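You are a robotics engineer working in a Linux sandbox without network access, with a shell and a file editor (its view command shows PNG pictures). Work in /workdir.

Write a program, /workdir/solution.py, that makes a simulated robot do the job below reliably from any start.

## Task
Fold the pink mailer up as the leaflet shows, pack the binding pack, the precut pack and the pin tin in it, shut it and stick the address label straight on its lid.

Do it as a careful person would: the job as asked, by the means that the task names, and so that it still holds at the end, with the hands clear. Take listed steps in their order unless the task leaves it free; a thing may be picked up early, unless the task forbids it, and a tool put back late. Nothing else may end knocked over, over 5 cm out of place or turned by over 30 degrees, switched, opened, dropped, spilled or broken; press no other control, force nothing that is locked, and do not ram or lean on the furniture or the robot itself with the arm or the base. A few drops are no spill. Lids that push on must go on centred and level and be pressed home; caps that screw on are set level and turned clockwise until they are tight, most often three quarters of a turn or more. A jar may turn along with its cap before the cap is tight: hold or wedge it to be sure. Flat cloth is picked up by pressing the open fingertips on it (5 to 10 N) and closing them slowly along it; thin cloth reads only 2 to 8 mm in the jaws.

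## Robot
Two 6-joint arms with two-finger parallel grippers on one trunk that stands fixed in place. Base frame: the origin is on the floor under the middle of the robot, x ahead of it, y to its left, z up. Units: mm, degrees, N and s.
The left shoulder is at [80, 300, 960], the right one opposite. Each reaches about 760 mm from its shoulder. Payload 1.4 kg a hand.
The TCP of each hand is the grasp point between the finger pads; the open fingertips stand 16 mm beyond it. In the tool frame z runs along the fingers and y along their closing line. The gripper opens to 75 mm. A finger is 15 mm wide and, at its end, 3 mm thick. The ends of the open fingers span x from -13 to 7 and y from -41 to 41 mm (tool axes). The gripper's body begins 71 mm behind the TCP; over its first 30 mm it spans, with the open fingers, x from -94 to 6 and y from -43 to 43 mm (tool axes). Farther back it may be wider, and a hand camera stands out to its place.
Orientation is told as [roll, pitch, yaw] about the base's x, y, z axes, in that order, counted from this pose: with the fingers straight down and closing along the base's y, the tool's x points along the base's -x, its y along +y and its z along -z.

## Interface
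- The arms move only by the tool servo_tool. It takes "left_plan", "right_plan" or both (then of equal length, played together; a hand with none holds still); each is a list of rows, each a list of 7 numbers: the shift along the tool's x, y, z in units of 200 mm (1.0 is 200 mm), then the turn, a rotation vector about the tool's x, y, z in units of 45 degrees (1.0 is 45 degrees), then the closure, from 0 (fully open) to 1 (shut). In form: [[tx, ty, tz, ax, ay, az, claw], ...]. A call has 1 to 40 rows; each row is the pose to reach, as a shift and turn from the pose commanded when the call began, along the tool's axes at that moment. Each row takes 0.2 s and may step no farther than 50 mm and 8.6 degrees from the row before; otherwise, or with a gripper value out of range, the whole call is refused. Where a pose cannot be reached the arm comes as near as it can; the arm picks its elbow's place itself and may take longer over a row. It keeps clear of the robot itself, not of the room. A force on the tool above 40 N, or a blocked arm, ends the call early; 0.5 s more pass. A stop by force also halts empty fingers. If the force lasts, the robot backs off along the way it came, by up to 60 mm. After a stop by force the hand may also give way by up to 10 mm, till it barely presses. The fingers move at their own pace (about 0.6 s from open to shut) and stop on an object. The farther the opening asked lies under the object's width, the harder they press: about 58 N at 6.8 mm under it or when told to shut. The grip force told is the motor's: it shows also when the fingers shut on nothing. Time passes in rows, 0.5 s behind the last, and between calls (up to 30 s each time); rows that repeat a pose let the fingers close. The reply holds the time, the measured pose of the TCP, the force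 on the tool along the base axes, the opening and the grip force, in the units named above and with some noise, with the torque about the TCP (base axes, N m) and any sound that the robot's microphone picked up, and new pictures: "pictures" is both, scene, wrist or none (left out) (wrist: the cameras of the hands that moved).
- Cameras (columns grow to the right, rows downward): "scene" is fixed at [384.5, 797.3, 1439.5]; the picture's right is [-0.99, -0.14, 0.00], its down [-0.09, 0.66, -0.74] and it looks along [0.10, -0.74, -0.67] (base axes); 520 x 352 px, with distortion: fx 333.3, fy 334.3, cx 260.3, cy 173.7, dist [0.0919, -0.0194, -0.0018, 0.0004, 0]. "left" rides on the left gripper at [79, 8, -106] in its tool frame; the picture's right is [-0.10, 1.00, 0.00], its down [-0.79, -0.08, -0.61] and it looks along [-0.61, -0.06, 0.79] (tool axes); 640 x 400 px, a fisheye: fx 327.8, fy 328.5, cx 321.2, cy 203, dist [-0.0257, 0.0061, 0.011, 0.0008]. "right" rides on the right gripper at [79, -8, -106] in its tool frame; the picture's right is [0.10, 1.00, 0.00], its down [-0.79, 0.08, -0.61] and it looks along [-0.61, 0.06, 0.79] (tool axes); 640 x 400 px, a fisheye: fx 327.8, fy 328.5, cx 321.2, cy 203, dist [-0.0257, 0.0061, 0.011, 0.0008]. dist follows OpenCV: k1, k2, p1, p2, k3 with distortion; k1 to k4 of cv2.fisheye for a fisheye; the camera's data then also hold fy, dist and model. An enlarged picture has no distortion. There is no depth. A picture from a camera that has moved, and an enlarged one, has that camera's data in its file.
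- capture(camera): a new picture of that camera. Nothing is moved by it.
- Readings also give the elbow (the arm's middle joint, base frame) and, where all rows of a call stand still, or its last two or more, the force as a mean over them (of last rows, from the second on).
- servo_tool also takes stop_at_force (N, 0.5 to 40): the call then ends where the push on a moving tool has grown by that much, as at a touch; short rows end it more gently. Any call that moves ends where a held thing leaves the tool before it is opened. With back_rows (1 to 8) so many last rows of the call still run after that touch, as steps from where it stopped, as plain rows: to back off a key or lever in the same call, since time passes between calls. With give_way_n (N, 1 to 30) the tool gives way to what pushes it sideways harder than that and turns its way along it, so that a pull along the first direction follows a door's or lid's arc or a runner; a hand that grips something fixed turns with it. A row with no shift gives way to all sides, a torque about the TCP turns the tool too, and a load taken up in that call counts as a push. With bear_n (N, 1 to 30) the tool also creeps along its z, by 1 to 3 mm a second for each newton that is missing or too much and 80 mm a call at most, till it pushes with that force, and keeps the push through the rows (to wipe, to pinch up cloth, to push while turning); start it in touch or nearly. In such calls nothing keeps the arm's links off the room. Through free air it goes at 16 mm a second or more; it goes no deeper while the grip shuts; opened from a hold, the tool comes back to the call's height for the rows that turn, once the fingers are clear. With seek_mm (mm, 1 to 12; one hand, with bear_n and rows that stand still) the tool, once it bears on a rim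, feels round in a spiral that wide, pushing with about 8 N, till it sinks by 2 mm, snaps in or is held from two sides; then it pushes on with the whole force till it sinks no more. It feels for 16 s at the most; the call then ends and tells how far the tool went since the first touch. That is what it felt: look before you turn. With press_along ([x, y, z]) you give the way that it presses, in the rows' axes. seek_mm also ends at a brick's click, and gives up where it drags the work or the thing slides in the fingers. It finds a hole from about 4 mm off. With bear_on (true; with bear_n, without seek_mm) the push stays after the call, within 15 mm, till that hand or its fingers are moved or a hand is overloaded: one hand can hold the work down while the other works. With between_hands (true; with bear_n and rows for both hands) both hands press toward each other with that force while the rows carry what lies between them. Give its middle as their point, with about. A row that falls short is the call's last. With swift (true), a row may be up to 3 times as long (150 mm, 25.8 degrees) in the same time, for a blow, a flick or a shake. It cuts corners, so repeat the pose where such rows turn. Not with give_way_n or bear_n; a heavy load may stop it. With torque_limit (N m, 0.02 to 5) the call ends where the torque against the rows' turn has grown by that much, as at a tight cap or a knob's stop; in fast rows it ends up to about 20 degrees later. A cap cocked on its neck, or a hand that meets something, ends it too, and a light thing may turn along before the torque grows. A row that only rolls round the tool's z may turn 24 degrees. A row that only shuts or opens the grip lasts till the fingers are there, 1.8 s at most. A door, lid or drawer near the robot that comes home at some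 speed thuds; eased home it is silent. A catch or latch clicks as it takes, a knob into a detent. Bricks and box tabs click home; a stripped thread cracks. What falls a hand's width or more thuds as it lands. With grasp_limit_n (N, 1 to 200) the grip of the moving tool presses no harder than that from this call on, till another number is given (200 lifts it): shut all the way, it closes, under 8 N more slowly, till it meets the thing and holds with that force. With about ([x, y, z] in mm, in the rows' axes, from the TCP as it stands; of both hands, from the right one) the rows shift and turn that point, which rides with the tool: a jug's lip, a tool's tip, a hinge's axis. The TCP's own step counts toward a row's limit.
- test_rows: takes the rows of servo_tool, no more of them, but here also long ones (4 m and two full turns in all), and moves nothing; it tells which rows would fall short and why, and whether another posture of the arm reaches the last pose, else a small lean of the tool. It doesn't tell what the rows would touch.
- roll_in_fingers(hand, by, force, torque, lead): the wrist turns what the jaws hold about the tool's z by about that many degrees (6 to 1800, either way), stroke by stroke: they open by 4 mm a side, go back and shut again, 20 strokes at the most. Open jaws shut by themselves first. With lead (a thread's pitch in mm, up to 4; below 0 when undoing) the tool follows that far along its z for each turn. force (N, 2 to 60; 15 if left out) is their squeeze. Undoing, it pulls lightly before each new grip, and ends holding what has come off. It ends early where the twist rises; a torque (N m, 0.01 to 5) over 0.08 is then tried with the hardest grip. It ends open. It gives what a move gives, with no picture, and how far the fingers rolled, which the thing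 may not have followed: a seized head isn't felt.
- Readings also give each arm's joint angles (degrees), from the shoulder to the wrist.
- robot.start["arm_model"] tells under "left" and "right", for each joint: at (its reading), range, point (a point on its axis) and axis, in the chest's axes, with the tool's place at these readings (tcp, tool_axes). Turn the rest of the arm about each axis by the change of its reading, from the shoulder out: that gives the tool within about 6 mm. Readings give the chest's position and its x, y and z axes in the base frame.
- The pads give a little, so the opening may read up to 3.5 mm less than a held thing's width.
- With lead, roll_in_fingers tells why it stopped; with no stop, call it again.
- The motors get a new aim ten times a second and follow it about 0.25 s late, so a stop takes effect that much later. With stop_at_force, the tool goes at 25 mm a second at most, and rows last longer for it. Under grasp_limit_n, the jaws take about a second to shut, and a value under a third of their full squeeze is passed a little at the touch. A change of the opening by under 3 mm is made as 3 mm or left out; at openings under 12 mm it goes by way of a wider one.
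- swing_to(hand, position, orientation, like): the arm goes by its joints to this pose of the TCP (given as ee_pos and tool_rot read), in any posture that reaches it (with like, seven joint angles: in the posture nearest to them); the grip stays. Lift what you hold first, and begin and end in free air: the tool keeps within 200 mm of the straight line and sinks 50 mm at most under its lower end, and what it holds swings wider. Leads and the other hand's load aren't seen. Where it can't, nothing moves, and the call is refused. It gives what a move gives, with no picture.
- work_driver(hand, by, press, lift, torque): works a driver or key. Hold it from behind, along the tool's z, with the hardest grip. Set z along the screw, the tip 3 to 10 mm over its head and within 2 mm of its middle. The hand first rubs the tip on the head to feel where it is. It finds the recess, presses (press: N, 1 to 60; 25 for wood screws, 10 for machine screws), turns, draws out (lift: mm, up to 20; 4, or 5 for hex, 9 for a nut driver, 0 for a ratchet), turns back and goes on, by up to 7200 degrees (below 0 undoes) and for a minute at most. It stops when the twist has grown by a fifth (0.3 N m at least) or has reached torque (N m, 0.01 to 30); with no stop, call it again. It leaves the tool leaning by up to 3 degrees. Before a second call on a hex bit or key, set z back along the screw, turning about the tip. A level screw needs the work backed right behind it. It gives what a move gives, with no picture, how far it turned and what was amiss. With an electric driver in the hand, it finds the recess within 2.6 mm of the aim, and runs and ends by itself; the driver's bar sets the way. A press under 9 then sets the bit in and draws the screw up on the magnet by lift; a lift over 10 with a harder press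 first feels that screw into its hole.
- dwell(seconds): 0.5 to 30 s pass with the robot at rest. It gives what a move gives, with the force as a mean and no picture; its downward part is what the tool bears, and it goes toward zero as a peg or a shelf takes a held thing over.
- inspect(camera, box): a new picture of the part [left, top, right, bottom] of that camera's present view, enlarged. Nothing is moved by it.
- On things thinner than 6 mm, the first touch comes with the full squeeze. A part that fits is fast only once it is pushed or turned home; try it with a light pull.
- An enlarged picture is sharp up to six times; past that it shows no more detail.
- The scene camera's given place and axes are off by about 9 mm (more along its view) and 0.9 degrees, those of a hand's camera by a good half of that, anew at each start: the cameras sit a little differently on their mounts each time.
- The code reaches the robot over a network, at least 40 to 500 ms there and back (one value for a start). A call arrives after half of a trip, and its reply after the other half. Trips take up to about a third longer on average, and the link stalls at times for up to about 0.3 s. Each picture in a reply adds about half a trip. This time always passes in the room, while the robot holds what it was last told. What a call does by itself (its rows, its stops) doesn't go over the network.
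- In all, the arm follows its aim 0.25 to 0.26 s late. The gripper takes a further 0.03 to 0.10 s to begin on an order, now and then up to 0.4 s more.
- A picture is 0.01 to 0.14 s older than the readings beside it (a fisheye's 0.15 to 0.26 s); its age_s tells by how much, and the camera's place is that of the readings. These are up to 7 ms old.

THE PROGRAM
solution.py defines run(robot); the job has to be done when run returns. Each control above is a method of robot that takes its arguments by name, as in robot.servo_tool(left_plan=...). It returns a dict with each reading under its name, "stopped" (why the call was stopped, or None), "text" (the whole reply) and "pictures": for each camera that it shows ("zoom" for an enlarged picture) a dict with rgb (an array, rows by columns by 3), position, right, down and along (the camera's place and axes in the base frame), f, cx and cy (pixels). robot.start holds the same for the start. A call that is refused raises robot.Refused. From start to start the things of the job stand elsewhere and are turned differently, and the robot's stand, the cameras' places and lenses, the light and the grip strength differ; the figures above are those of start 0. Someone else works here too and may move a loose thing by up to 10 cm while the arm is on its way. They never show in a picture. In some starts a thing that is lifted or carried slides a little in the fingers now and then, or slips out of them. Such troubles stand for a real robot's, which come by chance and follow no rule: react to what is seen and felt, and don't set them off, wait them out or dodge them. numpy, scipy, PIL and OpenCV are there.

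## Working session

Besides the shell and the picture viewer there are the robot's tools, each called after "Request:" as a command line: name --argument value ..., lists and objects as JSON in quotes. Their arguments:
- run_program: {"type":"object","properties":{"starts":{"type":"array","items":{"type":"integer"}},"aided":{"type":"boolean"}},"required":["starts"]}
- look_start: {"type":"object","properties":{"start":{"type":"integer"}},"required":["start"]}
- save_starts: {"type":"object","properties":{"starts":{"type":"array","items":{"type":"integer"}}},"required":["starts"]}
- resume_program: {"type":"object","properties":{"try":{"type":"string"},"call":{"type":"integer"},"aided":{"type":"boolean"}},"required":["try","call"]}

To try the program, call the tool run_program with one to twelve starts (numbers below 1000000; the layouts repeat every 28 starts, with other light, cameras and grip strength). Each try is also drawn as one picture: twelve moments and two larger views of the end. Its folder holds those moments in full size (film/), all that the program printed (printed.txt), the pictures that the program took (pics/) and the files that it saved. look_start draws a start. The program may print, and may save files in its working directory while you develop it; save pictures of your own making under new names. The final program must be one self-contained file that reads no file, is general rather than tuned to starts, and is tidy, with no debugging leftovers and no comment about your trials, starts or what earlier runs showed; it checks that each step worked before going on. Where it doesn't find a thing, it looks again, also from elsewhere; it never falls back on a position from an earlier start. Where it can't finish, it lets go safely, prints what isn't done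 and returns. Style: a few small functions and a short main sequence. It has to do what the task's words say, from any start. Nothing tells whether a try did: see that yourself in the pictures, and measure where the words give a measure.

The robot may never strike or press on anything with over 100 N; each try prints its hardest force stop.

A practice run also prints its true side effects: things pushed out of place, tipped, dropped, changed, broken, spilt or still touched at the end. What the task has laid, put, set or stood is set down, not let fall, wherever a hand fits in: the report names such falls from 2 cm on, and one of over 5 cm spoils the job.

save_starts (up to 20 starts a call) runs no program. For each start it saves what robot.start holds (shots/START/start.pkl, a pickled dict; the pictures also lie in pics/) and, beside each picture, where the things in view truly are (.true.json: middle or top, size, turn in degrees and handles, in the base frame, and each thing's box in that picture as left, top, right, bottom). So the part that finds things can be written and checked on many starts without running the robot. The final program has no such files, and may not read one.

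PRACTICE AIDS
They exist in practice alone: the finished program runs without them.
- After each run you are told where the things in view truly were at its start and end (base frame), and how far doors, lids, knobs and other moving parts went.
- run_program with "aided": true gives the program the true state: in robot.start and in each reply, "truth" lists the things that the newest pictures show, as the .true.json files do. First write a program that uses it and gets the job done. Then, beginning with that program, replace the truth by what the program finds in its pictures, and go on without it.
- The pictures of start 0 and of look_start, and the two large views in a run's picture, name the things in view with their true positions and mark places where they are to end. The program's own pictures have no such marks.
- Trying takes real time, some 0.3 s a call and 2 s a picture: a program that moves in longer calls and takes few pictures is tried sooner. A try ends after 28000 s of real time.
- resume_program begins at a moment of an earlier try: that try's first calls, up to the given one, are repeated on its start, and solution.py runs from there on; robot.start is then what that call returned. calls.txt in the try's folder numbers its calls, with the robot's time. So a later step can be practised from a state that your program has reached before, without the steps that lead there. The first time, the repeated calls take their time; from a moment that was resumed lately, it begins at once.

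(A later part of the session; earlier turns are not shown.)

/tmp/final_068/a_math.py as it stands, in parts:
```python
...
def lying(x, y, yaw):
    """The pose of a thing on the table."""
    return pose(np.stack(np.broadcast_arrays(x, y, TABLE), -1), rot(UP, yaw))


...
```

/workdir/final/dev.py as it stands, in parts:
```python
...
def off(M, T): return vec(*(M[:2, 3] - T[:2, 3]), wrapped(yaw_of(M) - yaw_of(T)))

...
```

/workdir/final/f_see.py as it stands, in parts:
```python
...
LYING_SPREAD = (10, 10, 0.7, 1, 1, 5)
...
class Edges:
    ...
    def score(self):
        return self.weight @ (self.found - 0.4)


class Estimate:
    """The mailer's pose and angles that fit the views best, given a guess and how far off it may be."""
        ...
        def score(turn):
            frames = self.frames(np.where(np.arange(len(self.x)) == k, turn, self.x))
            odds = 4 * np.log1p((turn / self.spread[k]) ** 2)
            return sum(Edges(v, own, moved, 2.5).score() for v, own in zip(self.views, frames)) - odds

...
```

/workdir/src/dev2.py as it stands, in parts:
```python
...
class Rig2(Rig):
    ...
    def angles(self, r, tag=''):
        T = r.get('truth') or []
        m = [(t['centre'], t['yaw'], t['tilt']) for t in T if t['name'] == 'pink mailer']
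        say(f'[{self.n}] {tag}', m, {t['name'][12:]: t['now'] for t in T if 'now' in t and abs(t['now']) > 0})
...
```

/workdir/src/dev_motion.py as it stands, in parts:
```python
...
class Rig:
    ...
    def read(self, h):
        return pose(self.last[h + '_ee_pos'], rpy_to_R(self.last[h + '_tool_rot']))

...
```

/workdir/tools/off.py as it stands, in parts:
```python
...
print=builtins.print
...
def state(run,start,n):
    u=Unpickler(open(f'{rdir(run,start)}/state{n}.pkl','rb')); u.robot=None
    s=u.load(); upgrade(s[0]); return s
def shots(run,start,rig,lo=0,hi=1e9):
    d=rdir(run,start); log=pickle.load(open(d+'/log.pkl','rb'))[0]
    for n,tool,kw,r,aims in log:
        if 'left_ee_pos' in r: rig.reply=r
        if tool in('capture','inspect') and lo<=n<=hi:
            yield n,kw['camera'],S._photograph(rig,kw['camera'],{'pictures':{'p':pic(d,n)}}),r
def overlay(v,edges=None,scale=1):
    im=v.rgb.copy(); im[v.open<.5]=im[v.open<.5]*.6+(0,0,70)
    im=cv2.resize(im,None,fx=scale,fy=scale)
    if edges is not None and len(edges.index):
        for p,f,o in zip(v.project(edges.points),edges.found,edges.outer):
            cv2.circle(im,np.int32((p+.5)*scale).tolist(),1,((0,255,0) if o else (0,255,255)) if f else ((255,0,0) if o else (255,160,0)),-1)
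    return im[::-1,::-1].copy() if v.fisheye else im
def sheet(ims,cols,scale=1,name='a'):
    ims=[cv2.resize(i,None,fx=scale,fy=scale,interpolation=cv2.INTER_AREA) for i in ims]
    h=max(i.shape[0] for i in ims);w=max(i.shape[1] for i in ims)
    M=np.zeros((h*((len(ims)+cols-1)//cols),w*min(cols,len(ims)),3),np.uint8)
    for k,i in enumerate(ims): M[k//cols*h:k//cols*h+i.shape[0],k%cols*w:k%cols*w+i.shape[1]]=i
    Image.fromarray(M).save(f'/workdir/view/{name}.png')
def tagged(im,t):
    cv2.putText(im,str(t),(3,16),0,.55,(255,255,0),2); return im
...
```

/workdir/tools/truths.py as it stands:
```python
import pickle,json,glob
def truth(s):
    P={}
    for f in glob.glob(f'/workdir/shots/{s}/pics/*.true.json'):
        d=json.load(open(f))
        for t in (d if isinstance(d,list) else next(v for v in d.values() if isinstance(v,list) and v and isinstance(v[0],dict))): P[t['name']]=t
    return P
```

```bash
cd /workdir && cat final/d_rig.py; cat final/dev.py 2>/dev/null || cat dev.py
```

```text
# ---------------------------------------------------------------- moving the hands

class Hand(Arm):
    """One arm with its gripper. Poses are true ones; its flaws tell how they differ from the motors' readings."""

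    def __init__(self, rig, name, side):
        super().__init__(side)
        self.rig, self.name = rig, name
        self.motors, self.flaws = Arm(side), np.zeros(18)
        self.aim, self.gap = self.reading(), self.opening()
        self.camera = inv(self.aim) @ camera_pose(rig.reply['pictures'][name])
        self.home = at((70, 540 * side, 955), lean(88 * side, 0))
        self.hold, self.grip, self.load = None, EYE, None

    @property
    def other(self):
        return self.rig.hand(-self.side)

    def reading(self):
        turn = Rotation.from_euler('xyz', self.rig.reply[self.name + '_tool_rot'], degrees=True)
        return pose(self.rig.reply[self.name + '_ee_pos'], turn.as_matrix() @ DOWN)

    def opening(self):
        return self.rig.reply[self.name + '_finger_gap']

    def joints(self, motor_pose=None):
        q = self.motors.solve(self.reading() if motor_pose is None else motor_pose)[0]
        return q + slack(q, self.flaws)

    def motor_joints(self, q):
        return q - slack(q - slack(q, self.flaws), self.flaws)

    def margin(self, q):
        return self.motors.margin(self.motor_joints(q))

    def shapes(self, q):
        """The arm's balls as they truly lie, and as the robot, which keeps clear of itself, believes them to."""
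        return np.stack([self.balls(q), self.motors.balls(self.motor_joints(q))], -3)

    def room(self, q, gap, things, load=0):
        """How far the arm and its load stay from the table and from a tree of points, and how far from the stand."""
        fingers = [(0, y, z) for y in (gap / 2 + 2, -gap / 2 - 2) for z in (10, -20)] + [(-45, 0, -35), (0, 0, 10)]
        shapes, radii = self.shapes(q), np.r_[RADII[1:], 7, 12, 7, 12, 20, load or -99]
        centres = np.concatenate([shapes[..., 0, 1:, :], apply(self.forward(q), fingers)], -2)
        away = np.minimum(things.query(centres, distance_upper_bound=150)[0], 150)
        return (centres[..., 2] - TABLE - radii).min(-1), (away - radii).min(-1), stand_gap(shapes)

    def pose(self):
        return self.forward(self.joints())

    def target(self):
        return self.forward(self.joints(self.aim))

    def motor_pose(self, T):
        q, margin = self.solve(T)
        if margin < -4:
            raise Failed(f'the {self.name} hand cannot reach its work')
        return self.motors.forward(self.motor_joints(q))

    def move(self, *stops, **options):
        return self.rig.move({self: stops}, **options)

    def set_gap(self, gap, hold=2, **options):
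        return self.move((self.target(), gap), hold=hold, **options)

    def pinch(self, force):
        """Shuts the fingers where they are; returns the thickness of what they hold."""
        self.set_gap(0, hold=6, grasp_limit_n=force)
        return self.opening()

    def settle(self):
        """Tells the robot the aimed pose outright, so that small steps do not add up to an error."""
        turn = Rotation.from_matrix(self.aim[:3, :3] @ DOWN).as_euler('xyz', degrees=True)
        with contextlib.suppress(Failed):
            self.rig.call('swing_to', hand=self.name, position=self.aim[:3, 3].tolist(), orientation=turn.tolist())

    def steer(self, stops, frame=EYE, push=None, limit=4, within=99, point=TIP, **options):
        """Follows stops (pose, gap, directions); the push along the directions grows until the tool keeps up."""
        push = np.zeros(len(stops[0][2])) if push is None else push
        for T, gap, ways in stops:
            for _ in range(4):
                F = frame() if callable(frame) else frame
                D = np.asarray(ways) @ F[:3, :3].T
                self.move((self.loaded(F @ T, push @ D, point), gap), **options)
                lag = D @ (apply(F @ T, point) - apply(self.pose(), point))
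                push = push + 0.7 * np.linalg.solve(D @ self.compliance(F @ T, point) @ D.T, lag)
                push *= min(1, limit / (norm(push) + 1e-9))
                if norm(lag) < within:
                    break
        return push

    def reach(self, T, within=2, **options):
        self.steer([(T, self.gap, XYZ)], limit=3, within=within, hold=1, **options)

    def travel(self, T, gap=None, load=0):
        """Goes through free air to T, round whatever is in the way; load is the radius of what the hand carries."""
        gap = self.gap if gap is None else gap
        postures = find_route(self, self.joints(self.aim), self.solve(T)[0], max(gap, self.gap), load)
        self.move(*[(P, gap) for P in self.forward(postures[1:-1])], (T, gap), step=45, careful=load > 0)
        self.settle()

    def rests(self):
        return norm(change(self.target(), self.home)) < 30

    def rest(self):
        if not self.rests():
            self.travel(self.home)


def slack(q, flaws):
    return flaws[:6] + flaws[12:] * np.radians(q - Q_MIDDLE)


class Rig:
    """The robot, and what it knows of its workplace."""

    def __init__(self, robot):
        self.robot, self.reply, self.heard = robot, robot.start, ''
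        self.hands = self.left, self.right = Hand(self, 'left', 1), Hand(self, 'right', -1)
        self.scene = View(robot.start['pictures']['scene'])
        self.scene_flaws, self.trunk_flaws = np.zeros(6), np.zeros(3)
        self.tints, self.sightings = {}, []
        self.box = self.bench = None
        self.packs, self.places = new_packs(), {}

    def hand(self, side):
        return self.left if side > 0 else self.right

    def loose_packs(self):
        return [pack for pack in self.packs if pack.T is not None]

    def things(self, *but):
        """A tree of points on all that stands in the hands' way."""
        known = [self.box, self.bench, *self.loose_packs()]
        points = np.vstack([(0, 0, 0)] + [thing.points() for thing in known if thing and thing not in but])
        return cKDTree(points[abs(points[:, 2] - TABLE) > 5])

    def call(self, tool, **arguments):
        try:
            reply = getattr(self.robot, tool)(**arguments)
        except self.robot.Refused as refusal:
            raise Failed(f'{tool} was refused: {refusal}') from None
        if 'left_ee_pos' in reply:
            self.reply = reply
        self.heard += reply.get('heard') or ''
        return reply

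    def rest(self):
        for hand in self.hands:
            hand.rest()

    def wait(self, seconds):
        self.call('dwell', seconds=seconds)

    def move(self, paths, step=25, hold=0, careful=False, **options):
        """Moves hands together along their stops, each a pose or (pose, gap); careful: a lost hold is a failure."""
        ends = {}
        for hand, stops in paths.items():
            stops = [s if isinstance(s, tuple) else (s, hand.gap) for s in stops]
            ends[hand] = [(hand.motor_pose(T), gap) for T, gap in stops]
        rows = in_rows(ends, step, hold)
        for _ in range(40):
            count = self.play({hand: r[:40] for hand, r in rows.items()}, options)
            lost = self.reply['stopped']
            if lost:
                kept = {hand: [(hand.aim, hand.gap)] * len(next(iter(rows.values()))) for hand in self.hands}
                for hand in self.hands:
                    hand.aim = hand.reading()
                if careful or 'held thing' not in lost:
                    raise Failed(lost)
                rows = in_rows({hand: r[count - 1:] for hand, r in (kept | rows).items()}, 45, 0)
            else:
                rows = {hand: r[count:] for hand, r in rows.items()}
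            if not all(rows.values()):
                return

    def play(self, rows, options):
        """Plays up to 40 rows; returns how many were begun."""
        plans = {}
        for hand, stops in rows.items():
            steps = change(hand.aim, np.array([T for T, _ in stops])) / (200, 200, 200, 45, 45, 45)
            plans[hand.name + '_plan'] = np.c_[steps, [np.clip(1 - gap / 75, 0, 1) for _, gap in stops]].tolist()
        reply = self.call('servo_tool', **plans, **options)
        for hand, stops in rows.items():
            hand.aim, hand.gap = stops[-1]
        for hand in rows:
            if any(key.startswith(hand.name + ' hand out of reach') for key in reply):
                hand.aim = hand.reading()
                raise Failed(f'the {hand.name} hand fell short of its way')
        words = (reply['stopped'] or '').split()
        return int(words[words.index('row') + 1].rstrip(':')) if 'row' in words else len(stops)


def in_rows(ends, step, hold):
    """Cuts the hands' stops into rows that are short enough for the robot."""
    starts = {hand: [(hand.aim, hand.gap)] + stops[:-1] for hand, stops in ends.items()}
    legs = {hand: change(*(np.array([T for T, _ in stops]) for stops in (starts[hand], ends[hand]))) for hand in ends}
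    turn = 8.4 if step > 40 else 7
    counts = np.max([np.maximum(norm(d[:, :3]) / step, norm(d[:, 3:]) / turn) for d in legs.values()], 0).astype(int) + 1
    rows = {hand: [(T @ nudge(d * i / n), gap + (last - gap) * i / n)
                   for (T, gap), (_, last), d, n in zip(starts[hand], ends[hand], legs[hand], counts) for i in range(1, n + 1)]
            for hand in ends}
    return {hand: r + r[-1:] * hold for hand, r in rows.items()}


def find_route(hand, first, last, gap, load):
    """Postures that lead from one to another, clear of the table, what is on it, the stand and the other arm."""
    things, other = hand.rig.things(), hand.other.shapes(hand.other.joints())

    def judge(vias):
        ends = [first, *np.clip(vias, Q_LOW + 8, Q_HIGH - 8).reshape(-1, 6), last]
        q = np.vstack([first] + [np.linspace(a, b, int(abs(b - a).max() / 3.5) + 2)[1:] for a, b in zip(ends, ends[1:])])
        room, tool = np.min([*hand.room(q, gap, things, load), arm_gap(hand.shapes(q), other)], 0), hand.forward(q)
        wanted = np.minimum(*(room[k] + 0.2 * norm(tool[:, :3, 3] - tool[k, :3, 3]) for k in (0, -1)))
        return (room - np.minimum(wanted, 25)).min(), q

    drawn, chance = vec(0, -22, 8, 10, 0, 0), np.random.default_rng(0)
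    plain = [np.empty((0, 6)), [first + drawn, last + drawn], [first + drawn], [last + drawn]]
    wider = ([q + k * drawn + chance.normal(0, 5 * k, 6) * (1, 0.6, 1.5, 2, 2, 2) for q in (first, last)]
             for k in np.linspace(0.5, 3, 150))
    best = (-np.inf, None)
    for vias in itertools.chain(plain, wider):
        best = max(best, judge(np.array(vias)), key=lambda route: route[0])
        if best[0] > -4:
            break
    return best[1]


# ======== development harness (not part of the final program) ========
import resource, sys, builtins, pickle, glob, time, traceback, os, json
np.set_printoptions(precision=1, suppress=True, linewidth=220)
LOGF = None
def say(*a):
    global LOGF
    LOGF = LOGF or open('out.txt', 'w')
    builtins.print(*a, file=LOGF, flush=True)

TNAMES = {'front wall': 'front', 'back wall': 'back', 'tuck flap': 'tuck', 'lid': 'lid'}
for s_ in ('left', 'right'):
    TNAMES.update({s_ + ' outer wall': s_ + ' outer', s_ + ' wall top': s_ + ' top', s_ + ' inner wall': s_ + ' inner', s_ + ' front ear': s_ + ' front ear', s_ + ' back ear': s_ + ' back ear', s_ + ' lid wing': s_ + ' wing'})

class Dev:
    n = 0; truth = {}; fresh = {}; log = []; rig = None; looks = []

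_call = Rig.call
def dev_call(self, tool, **kw):
    Dev.n += 1; Dev.rig = self
    if Dev.n > 1500: raise RuntimeError('too many calls')
    r = _call(self, tool, **kw)
    for t in r.get('truth') or []:
        k = t['name'].replace('pink mailer ', ''); Dev.truth[k] = t; Dev.fresh[k] = Dev.n
    odd = {k: r[k] for k in r if r[k] is not None and (k in ('heard', 'stopped') or 'out of reach' in k or 'leant' in k)}
    if odd: say(f'   [{Dev.n}] ***', str(odd)[:200])
    Dev.log.append((Dev.n, tool, {k: v for k, v in kw.items() if 'plan' not in k}, {k: v for k, v in r.items() if k not in ('pictures', 'text')}, {h.name: (h.aim.copy(), h.gap) for h in self.hands}))
    return r
Rig.call = dev_call
_play = Rig.play
def dev_play(self, rows, options):
    try: return _play(self, rows, options)
    finally:
        if Dev.log and Dev.log[-1][0] == Dev.n: Dev.log[-1][4].update({h.name: (h.aim.copy(), h.gap) for h in self.hands})
Rig.play = dev_play

_photograph = photograph
def photograph(rig, camera, reply):
    v = _photograph(rig, camera, reply)
    v.note = dict(n=Dev.n, camera=camera, T=v.T.copy(), tint=rig.tints[camera], hands=[(h.joints(), h.opening()) for h in rig.hands])
    return v

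def true_box():
    m = Dev.truth.get('pink mailer')
    if not m: return None, {}
    return lying(*m['centre'][:2], m['yaw']), {TNAMES[k]: t['now'] for k, t in Dev.truth.items() if k in TNAMES}

def off(M, T): return vec(*(M[:2, 3] - T[:2, 3]), wrapped(yaw_of(M) - yaw_of(T)))

def print(*a): say(f'   [{Dev.n}] !!!', *a)
def short(k): return ''.join(w[0] for w in k.split()) if ' ' in k else k
def report(rig, tag=''):
    M, A = true_box(); m = Dev.truth['pink mailer']
    say(f'[{Dev.n}] {tag} true', np.int32([*m['centre'], m['yaw'], m['tilt']]), 'off', off(rig.box.M, M), ' '.join(f'{short(k)}={v:.0f}' + (f'({rig.box.angles[k]:.0f})' if abs(rig.box.angles[k] - v) > 3 else '') for k, v in A.items() if abs(v - rig.box.angles[k]) > 3 or abs(v) > 2.5 and (abs(v - 90) > 3.5 or k.split()[-1] in ('wing', 'tuck', 'lid'))))
def peek(rig, tag=''):
    scene_view(rig, rig.box.points()); report(rig, 'peek ' + tag)
_look = look
def look(rig, *a, **k):
    try:
        return _look(rig, *a, **k)
    except Failed:
        report(rig, 'LOOK FAILED'); raise
def note_look(rig, seen): report(rig, f'look {seen.seen}/{seen.agreement:.2f}')

def note_peak(rig):
    import inspect; peek(rig, inspect.stack()[1].function)
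def note_label(rig, L=None, score=0):
    if L is None: hand_view(rig.left)
    t = Dev.truth['address label']; M = true_box()[0]
    say(f'[{Dev.n}] label', t['centre'], t['yaw'], 'tilt', t['tilt'], 'in box', apply(inv(M), t['centre']), wrapped(t['yaw'] - yaw_of(M)).round(1), *([] if L is None else ['off', off(L, lying(*t['centre'][:2], t['yaw'])), f'{score:.2f}']), 'gap', rig.right.opening())
def true_pose():
    M, A = true_box(); F = folded(A); names = [k for k in TNAMES if Dev.fresh.get(k, -9) >= Dev.n - 3 and 'wing' not in k and 'ear' not in k]
    def middle(k): o = np.array(PANELS[k][3]); return vec(*(o.min(0) + o.max(0)) / 2, 1)
    P = np.array([(0, 0, 1)] + [apply(F[NAMES.index(TNAMES[k])], middle(TNAMES[k])) for k in names]); Q = np.array([Dev.truth[k]['centre'] for k in ['pink mailer'] + names])
    return M @ nudge(least_squares(lambda x: (apply(M @ nudge(x), P) - Q).ravel(), np.zeros(6)).x)
def note_tip(rig, guess, seen):
    if seen is None:
        hand_view(rig.left); scene_view(rig); return report(rig, f'hang {change(guess, true_pose())}')
    T = true_pose()
    report(rig, f'tip {seen.seen}/{seen.agreement:.2f} seen {change(guess, seen.M)} true {change(guess, T)} front z {apply(seen.M, FRONT.point(61, 0))[2] - TABLE:.0f} ({apply(T, FRONT.point(61, 0))[2] - TABLE:.0f})')

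class Pickler(pickle.Pickler):
    def persistent_id(self, o):
        if o is Dev.rig.robot: return 'robot'
        if isinstance(o, (type, type(say))) and globals().get(o.__name__) is o and o.__module__ == say.__module__: return o.__name__
class Unpickler(pickle.Unpickler):
    def persistent_load(self, k): return self.robot if k == 'robot' else globals()[k]

def checkpoint(rig, k):
    rig.reply = {a: b for a, b in rig.reply.items() if a != 'pictures'}
    with open(f'state{Dev.n}.pkl', 'wb') as f: Pickler(f).dump((rig, k, Dev.n, Dev.truth, Dev.fresh))
    with open('states.txt', 'a') as f: builtins.print(Dev.n, *signature(rig.reply), file=f)

def signature(r): return np.r_[r['time_s'], r['left_ee_pos'], r['right_ee_pos']]
def state_for(start):
    found = [(round(norm(row[1:] - signature(start)) / 3), -int(f.split('/')[-2][:3]), f.replace('states.txt', f'state{int(row[0])}.pkl'))
             for f in glob.glob('/workdir/runs/*/states.txt') for row in np.loadtxt(f, ndmin=2)]
    say('resumed', min(found)); return min(found)[2]

def run(robot):
    t0 = time.process_time(); first = 0
    if robot.start['time_s'] > 5:
        f = state_for(robot.start); u = Unpickler(open(f, 'rb')); u.robot = robot
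        rig, first, Dev.n, Dev.truth, Dev.fresh = u.load()
        if int(f.split('/')[-2][:3]) <= 68 and first > 2: first += 2
        if int(f.split('/')[-2][:3]) <= 70 and first > 14: first += 1
        upgrade(rig); patch(rig)
    else:
        rig = Rig(robot)
    Dev.rig = rig
    for t in robot.start.get('truth') or []: Dev.truth[t['name'].replace('pink mailer ', '')] = t
    try:
        for k, (name, *step) in enumerate(job(rig)):
            if k < first: continue
            attempt(rig, *step, tries=TRIES)
            say(f'== {k} {name} done: call {Dev.n} t={rig.reply["time_s"]:.0f} cpu={time.process_time() - t0:.0f} mem={resource.getrusage(0).ru_maxrss // 1024}')
            checkpoint(rig, k + 1)
            if k == UNTIL: break
        else: let_go(rig); peek(rig, 'END')
    except Exception as e:
        say(f'== FAILED in {name} at call {Dev.n}:', repr(e), [f'{f.name}:{f.lineno}' for f in traceback.extract_tb(e.__traceback__)][1:])
    finally:
        pickle.dump((Dev.log, Dev.looks), open('log.pkl', 'wb'))

RESUME = UNTIL = None
def patch(rig): pass
def upgrade(rig):
    if rig.box and not hasattr(rig.box, 'free'):
        rig.box.free = NAMES[1:]
        for side in ('left ', 'right '):
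            if rig.box.angles[side + 'inner'] > 75: rig.box.lock([side + p for p in ('outer', 'top', 'inner', 'front ear', 'back ear')] + ['front', 'back'] * (side == 'right '))
    if 'lid' in rig.places: rig.places['packing'] = rig.places['shutting'] = rig.places.pop('lid')
    if rig.places and 'regrip' not in rig.places: rig.places['regrip'] = STAGES['regrip'].place(rig)
    for h in rig.hands: h.home = at((70, 540 * h.side, 955), lean(88 * h.side, 0))
_put = put
def put(hand, pack, grasp, T, height):
    _put(hand, pack, grasp, T, height)
    hand_view(hand); t = Dev.truth[pack.name]
    say(f'[{Dev.n}] put', pack.name, hand.name, np.int32([*T[:2, 3], yaw_of(T)]), 'true', t['centre'], t['tilt'], 'in box', apply(inv(true_box()[0]), t['centre']))
_plan = plan
def plan(rig):
    _plan(rig); say(rig.bench.edge, rig.bench.end, [(k, np.int32([*M[:2,3],yaw_of(M)]).tolist(), round(float(STAGES[k].ease(rig,M)),1)) for k,M in rig.places.items()])
TRIES = 3
def print(*a):
    e = sys.exc_info()[1]
    say(f'   [{Dev.n}] !!!', *a, [f'{f.name}:{f.lineno}' for f in traceback.extract_tb(e.__traceback__)][1:] if e else '')
_drag_to_edge = drag_to_edge
```

```bash
cd /workdir && grep -h "look\|peek" runs/0[4-7]*/out.txt | grep -o "lid=[0-9]*\(([0-9-]*)\)\?" | awk -F'[=(]' '$2>=72' | sort | uniq -c | sort -k2 | tr '\n' ';'; echo
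cat > /tmp/s1.py <<'E'
exec(open('/workdir/tools/off.py').read())
run,st=77,36
rig=state(run,st,787)[0]
ims=[]
M0=lying(428+4.3,-66-4.1,-77.4)
for n,cam,v,r in shots(run,st,rig,851,868):
    for lid in (84,91):
        A=rig.box.angles|{'lid':lid,'tuck':89,'left wing':92,'right wing':92}
        e=Estimate([v],M0,A,LYING_SPREAD,{'lid':1.5})
        print(n,cam,lid,e.angles['lid'],e.seen,e.agreement,sum(x.score() for x in e.edges),e.x[:6])
        if n in(851,866,867): ims.append(tagged(overlay(v,e.edges[0],1.0),f'{n} {lid}'))
sheet(ims,2)
E
python3 /tmp/s1.py
```

```text
      5 lid=72(45);      4 lid=73(45);      8 lid=74(45);      1 lid=82;      1 lid=87(45);    253 lid=91;      7 lid=91(84);     14 lid=91(85);     16 lid=91(86);     32 lid=91(87);      5 lid=91(88);     14 lid=92;      2 lid=92(85);      5 lid=92(88);
851 scene 84 89.38792691399016 95 0.9895833333230252 77.43361593017181 [-0.57  0.27 -0.15  0.2  -0.09 -0.02]
851 scene 91 91.09805853485138 122 0.9682539682462836 92.12058603210723 [-0.68  0.74 -0.09  0.76  0.09  0.13]
858 scene 84 89.05367359332237 93 0.9999999999892473 76.3113040052211 [-0.58  0.21 -0.16  0.19 -0.1  -0.06]
858 scene 91 91.3126932606034 126 0.9767441860389401 93.13409860055725 [-0.6   0.89 -0.16  0.89  0.05  0.02]
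859 scene 84 89.34951132167573 96 0.9999999999895833 77.99964929488823 [-0.59  0.25 -0.15  0.22 -0.1  -0.04]
859 scene 91 91.3432364173406 125 0.9765624999923707 93.36011737630379 [-0.64  0.83 -0.13  0.84  0.03  0.03]
861 right 84 84.0 0 0.0 0.0 [0. 0. 0. 0. 0. 0.]
861 right 91 91.0 0 0.0 0.0 [0. 0. 0. 0. 0. 0.]
865 scene 84 89.20794824478034 84 0.9767441860351541 70.31345294946912 [-0.79  0.79 -0.04  0.75 -0.03  0.17]
865 scene 91 91.01686934730084 88 0.9777777777669135 69.79296989829098 [-0.68  0.67 -0.01  0.66  0.07  0.19]
867 right 84 85.4167670357577 72 0.7659574468003622 38.98242028360726 [ 2.45  0.48 -0.29  0.77  0.03 -0.01]
867 right 91 91.06094870756266 72 0.642857142851403 39.14005314726596 [-1.93  0.36 -0.19  0.3  -0.03  0.  ]
```

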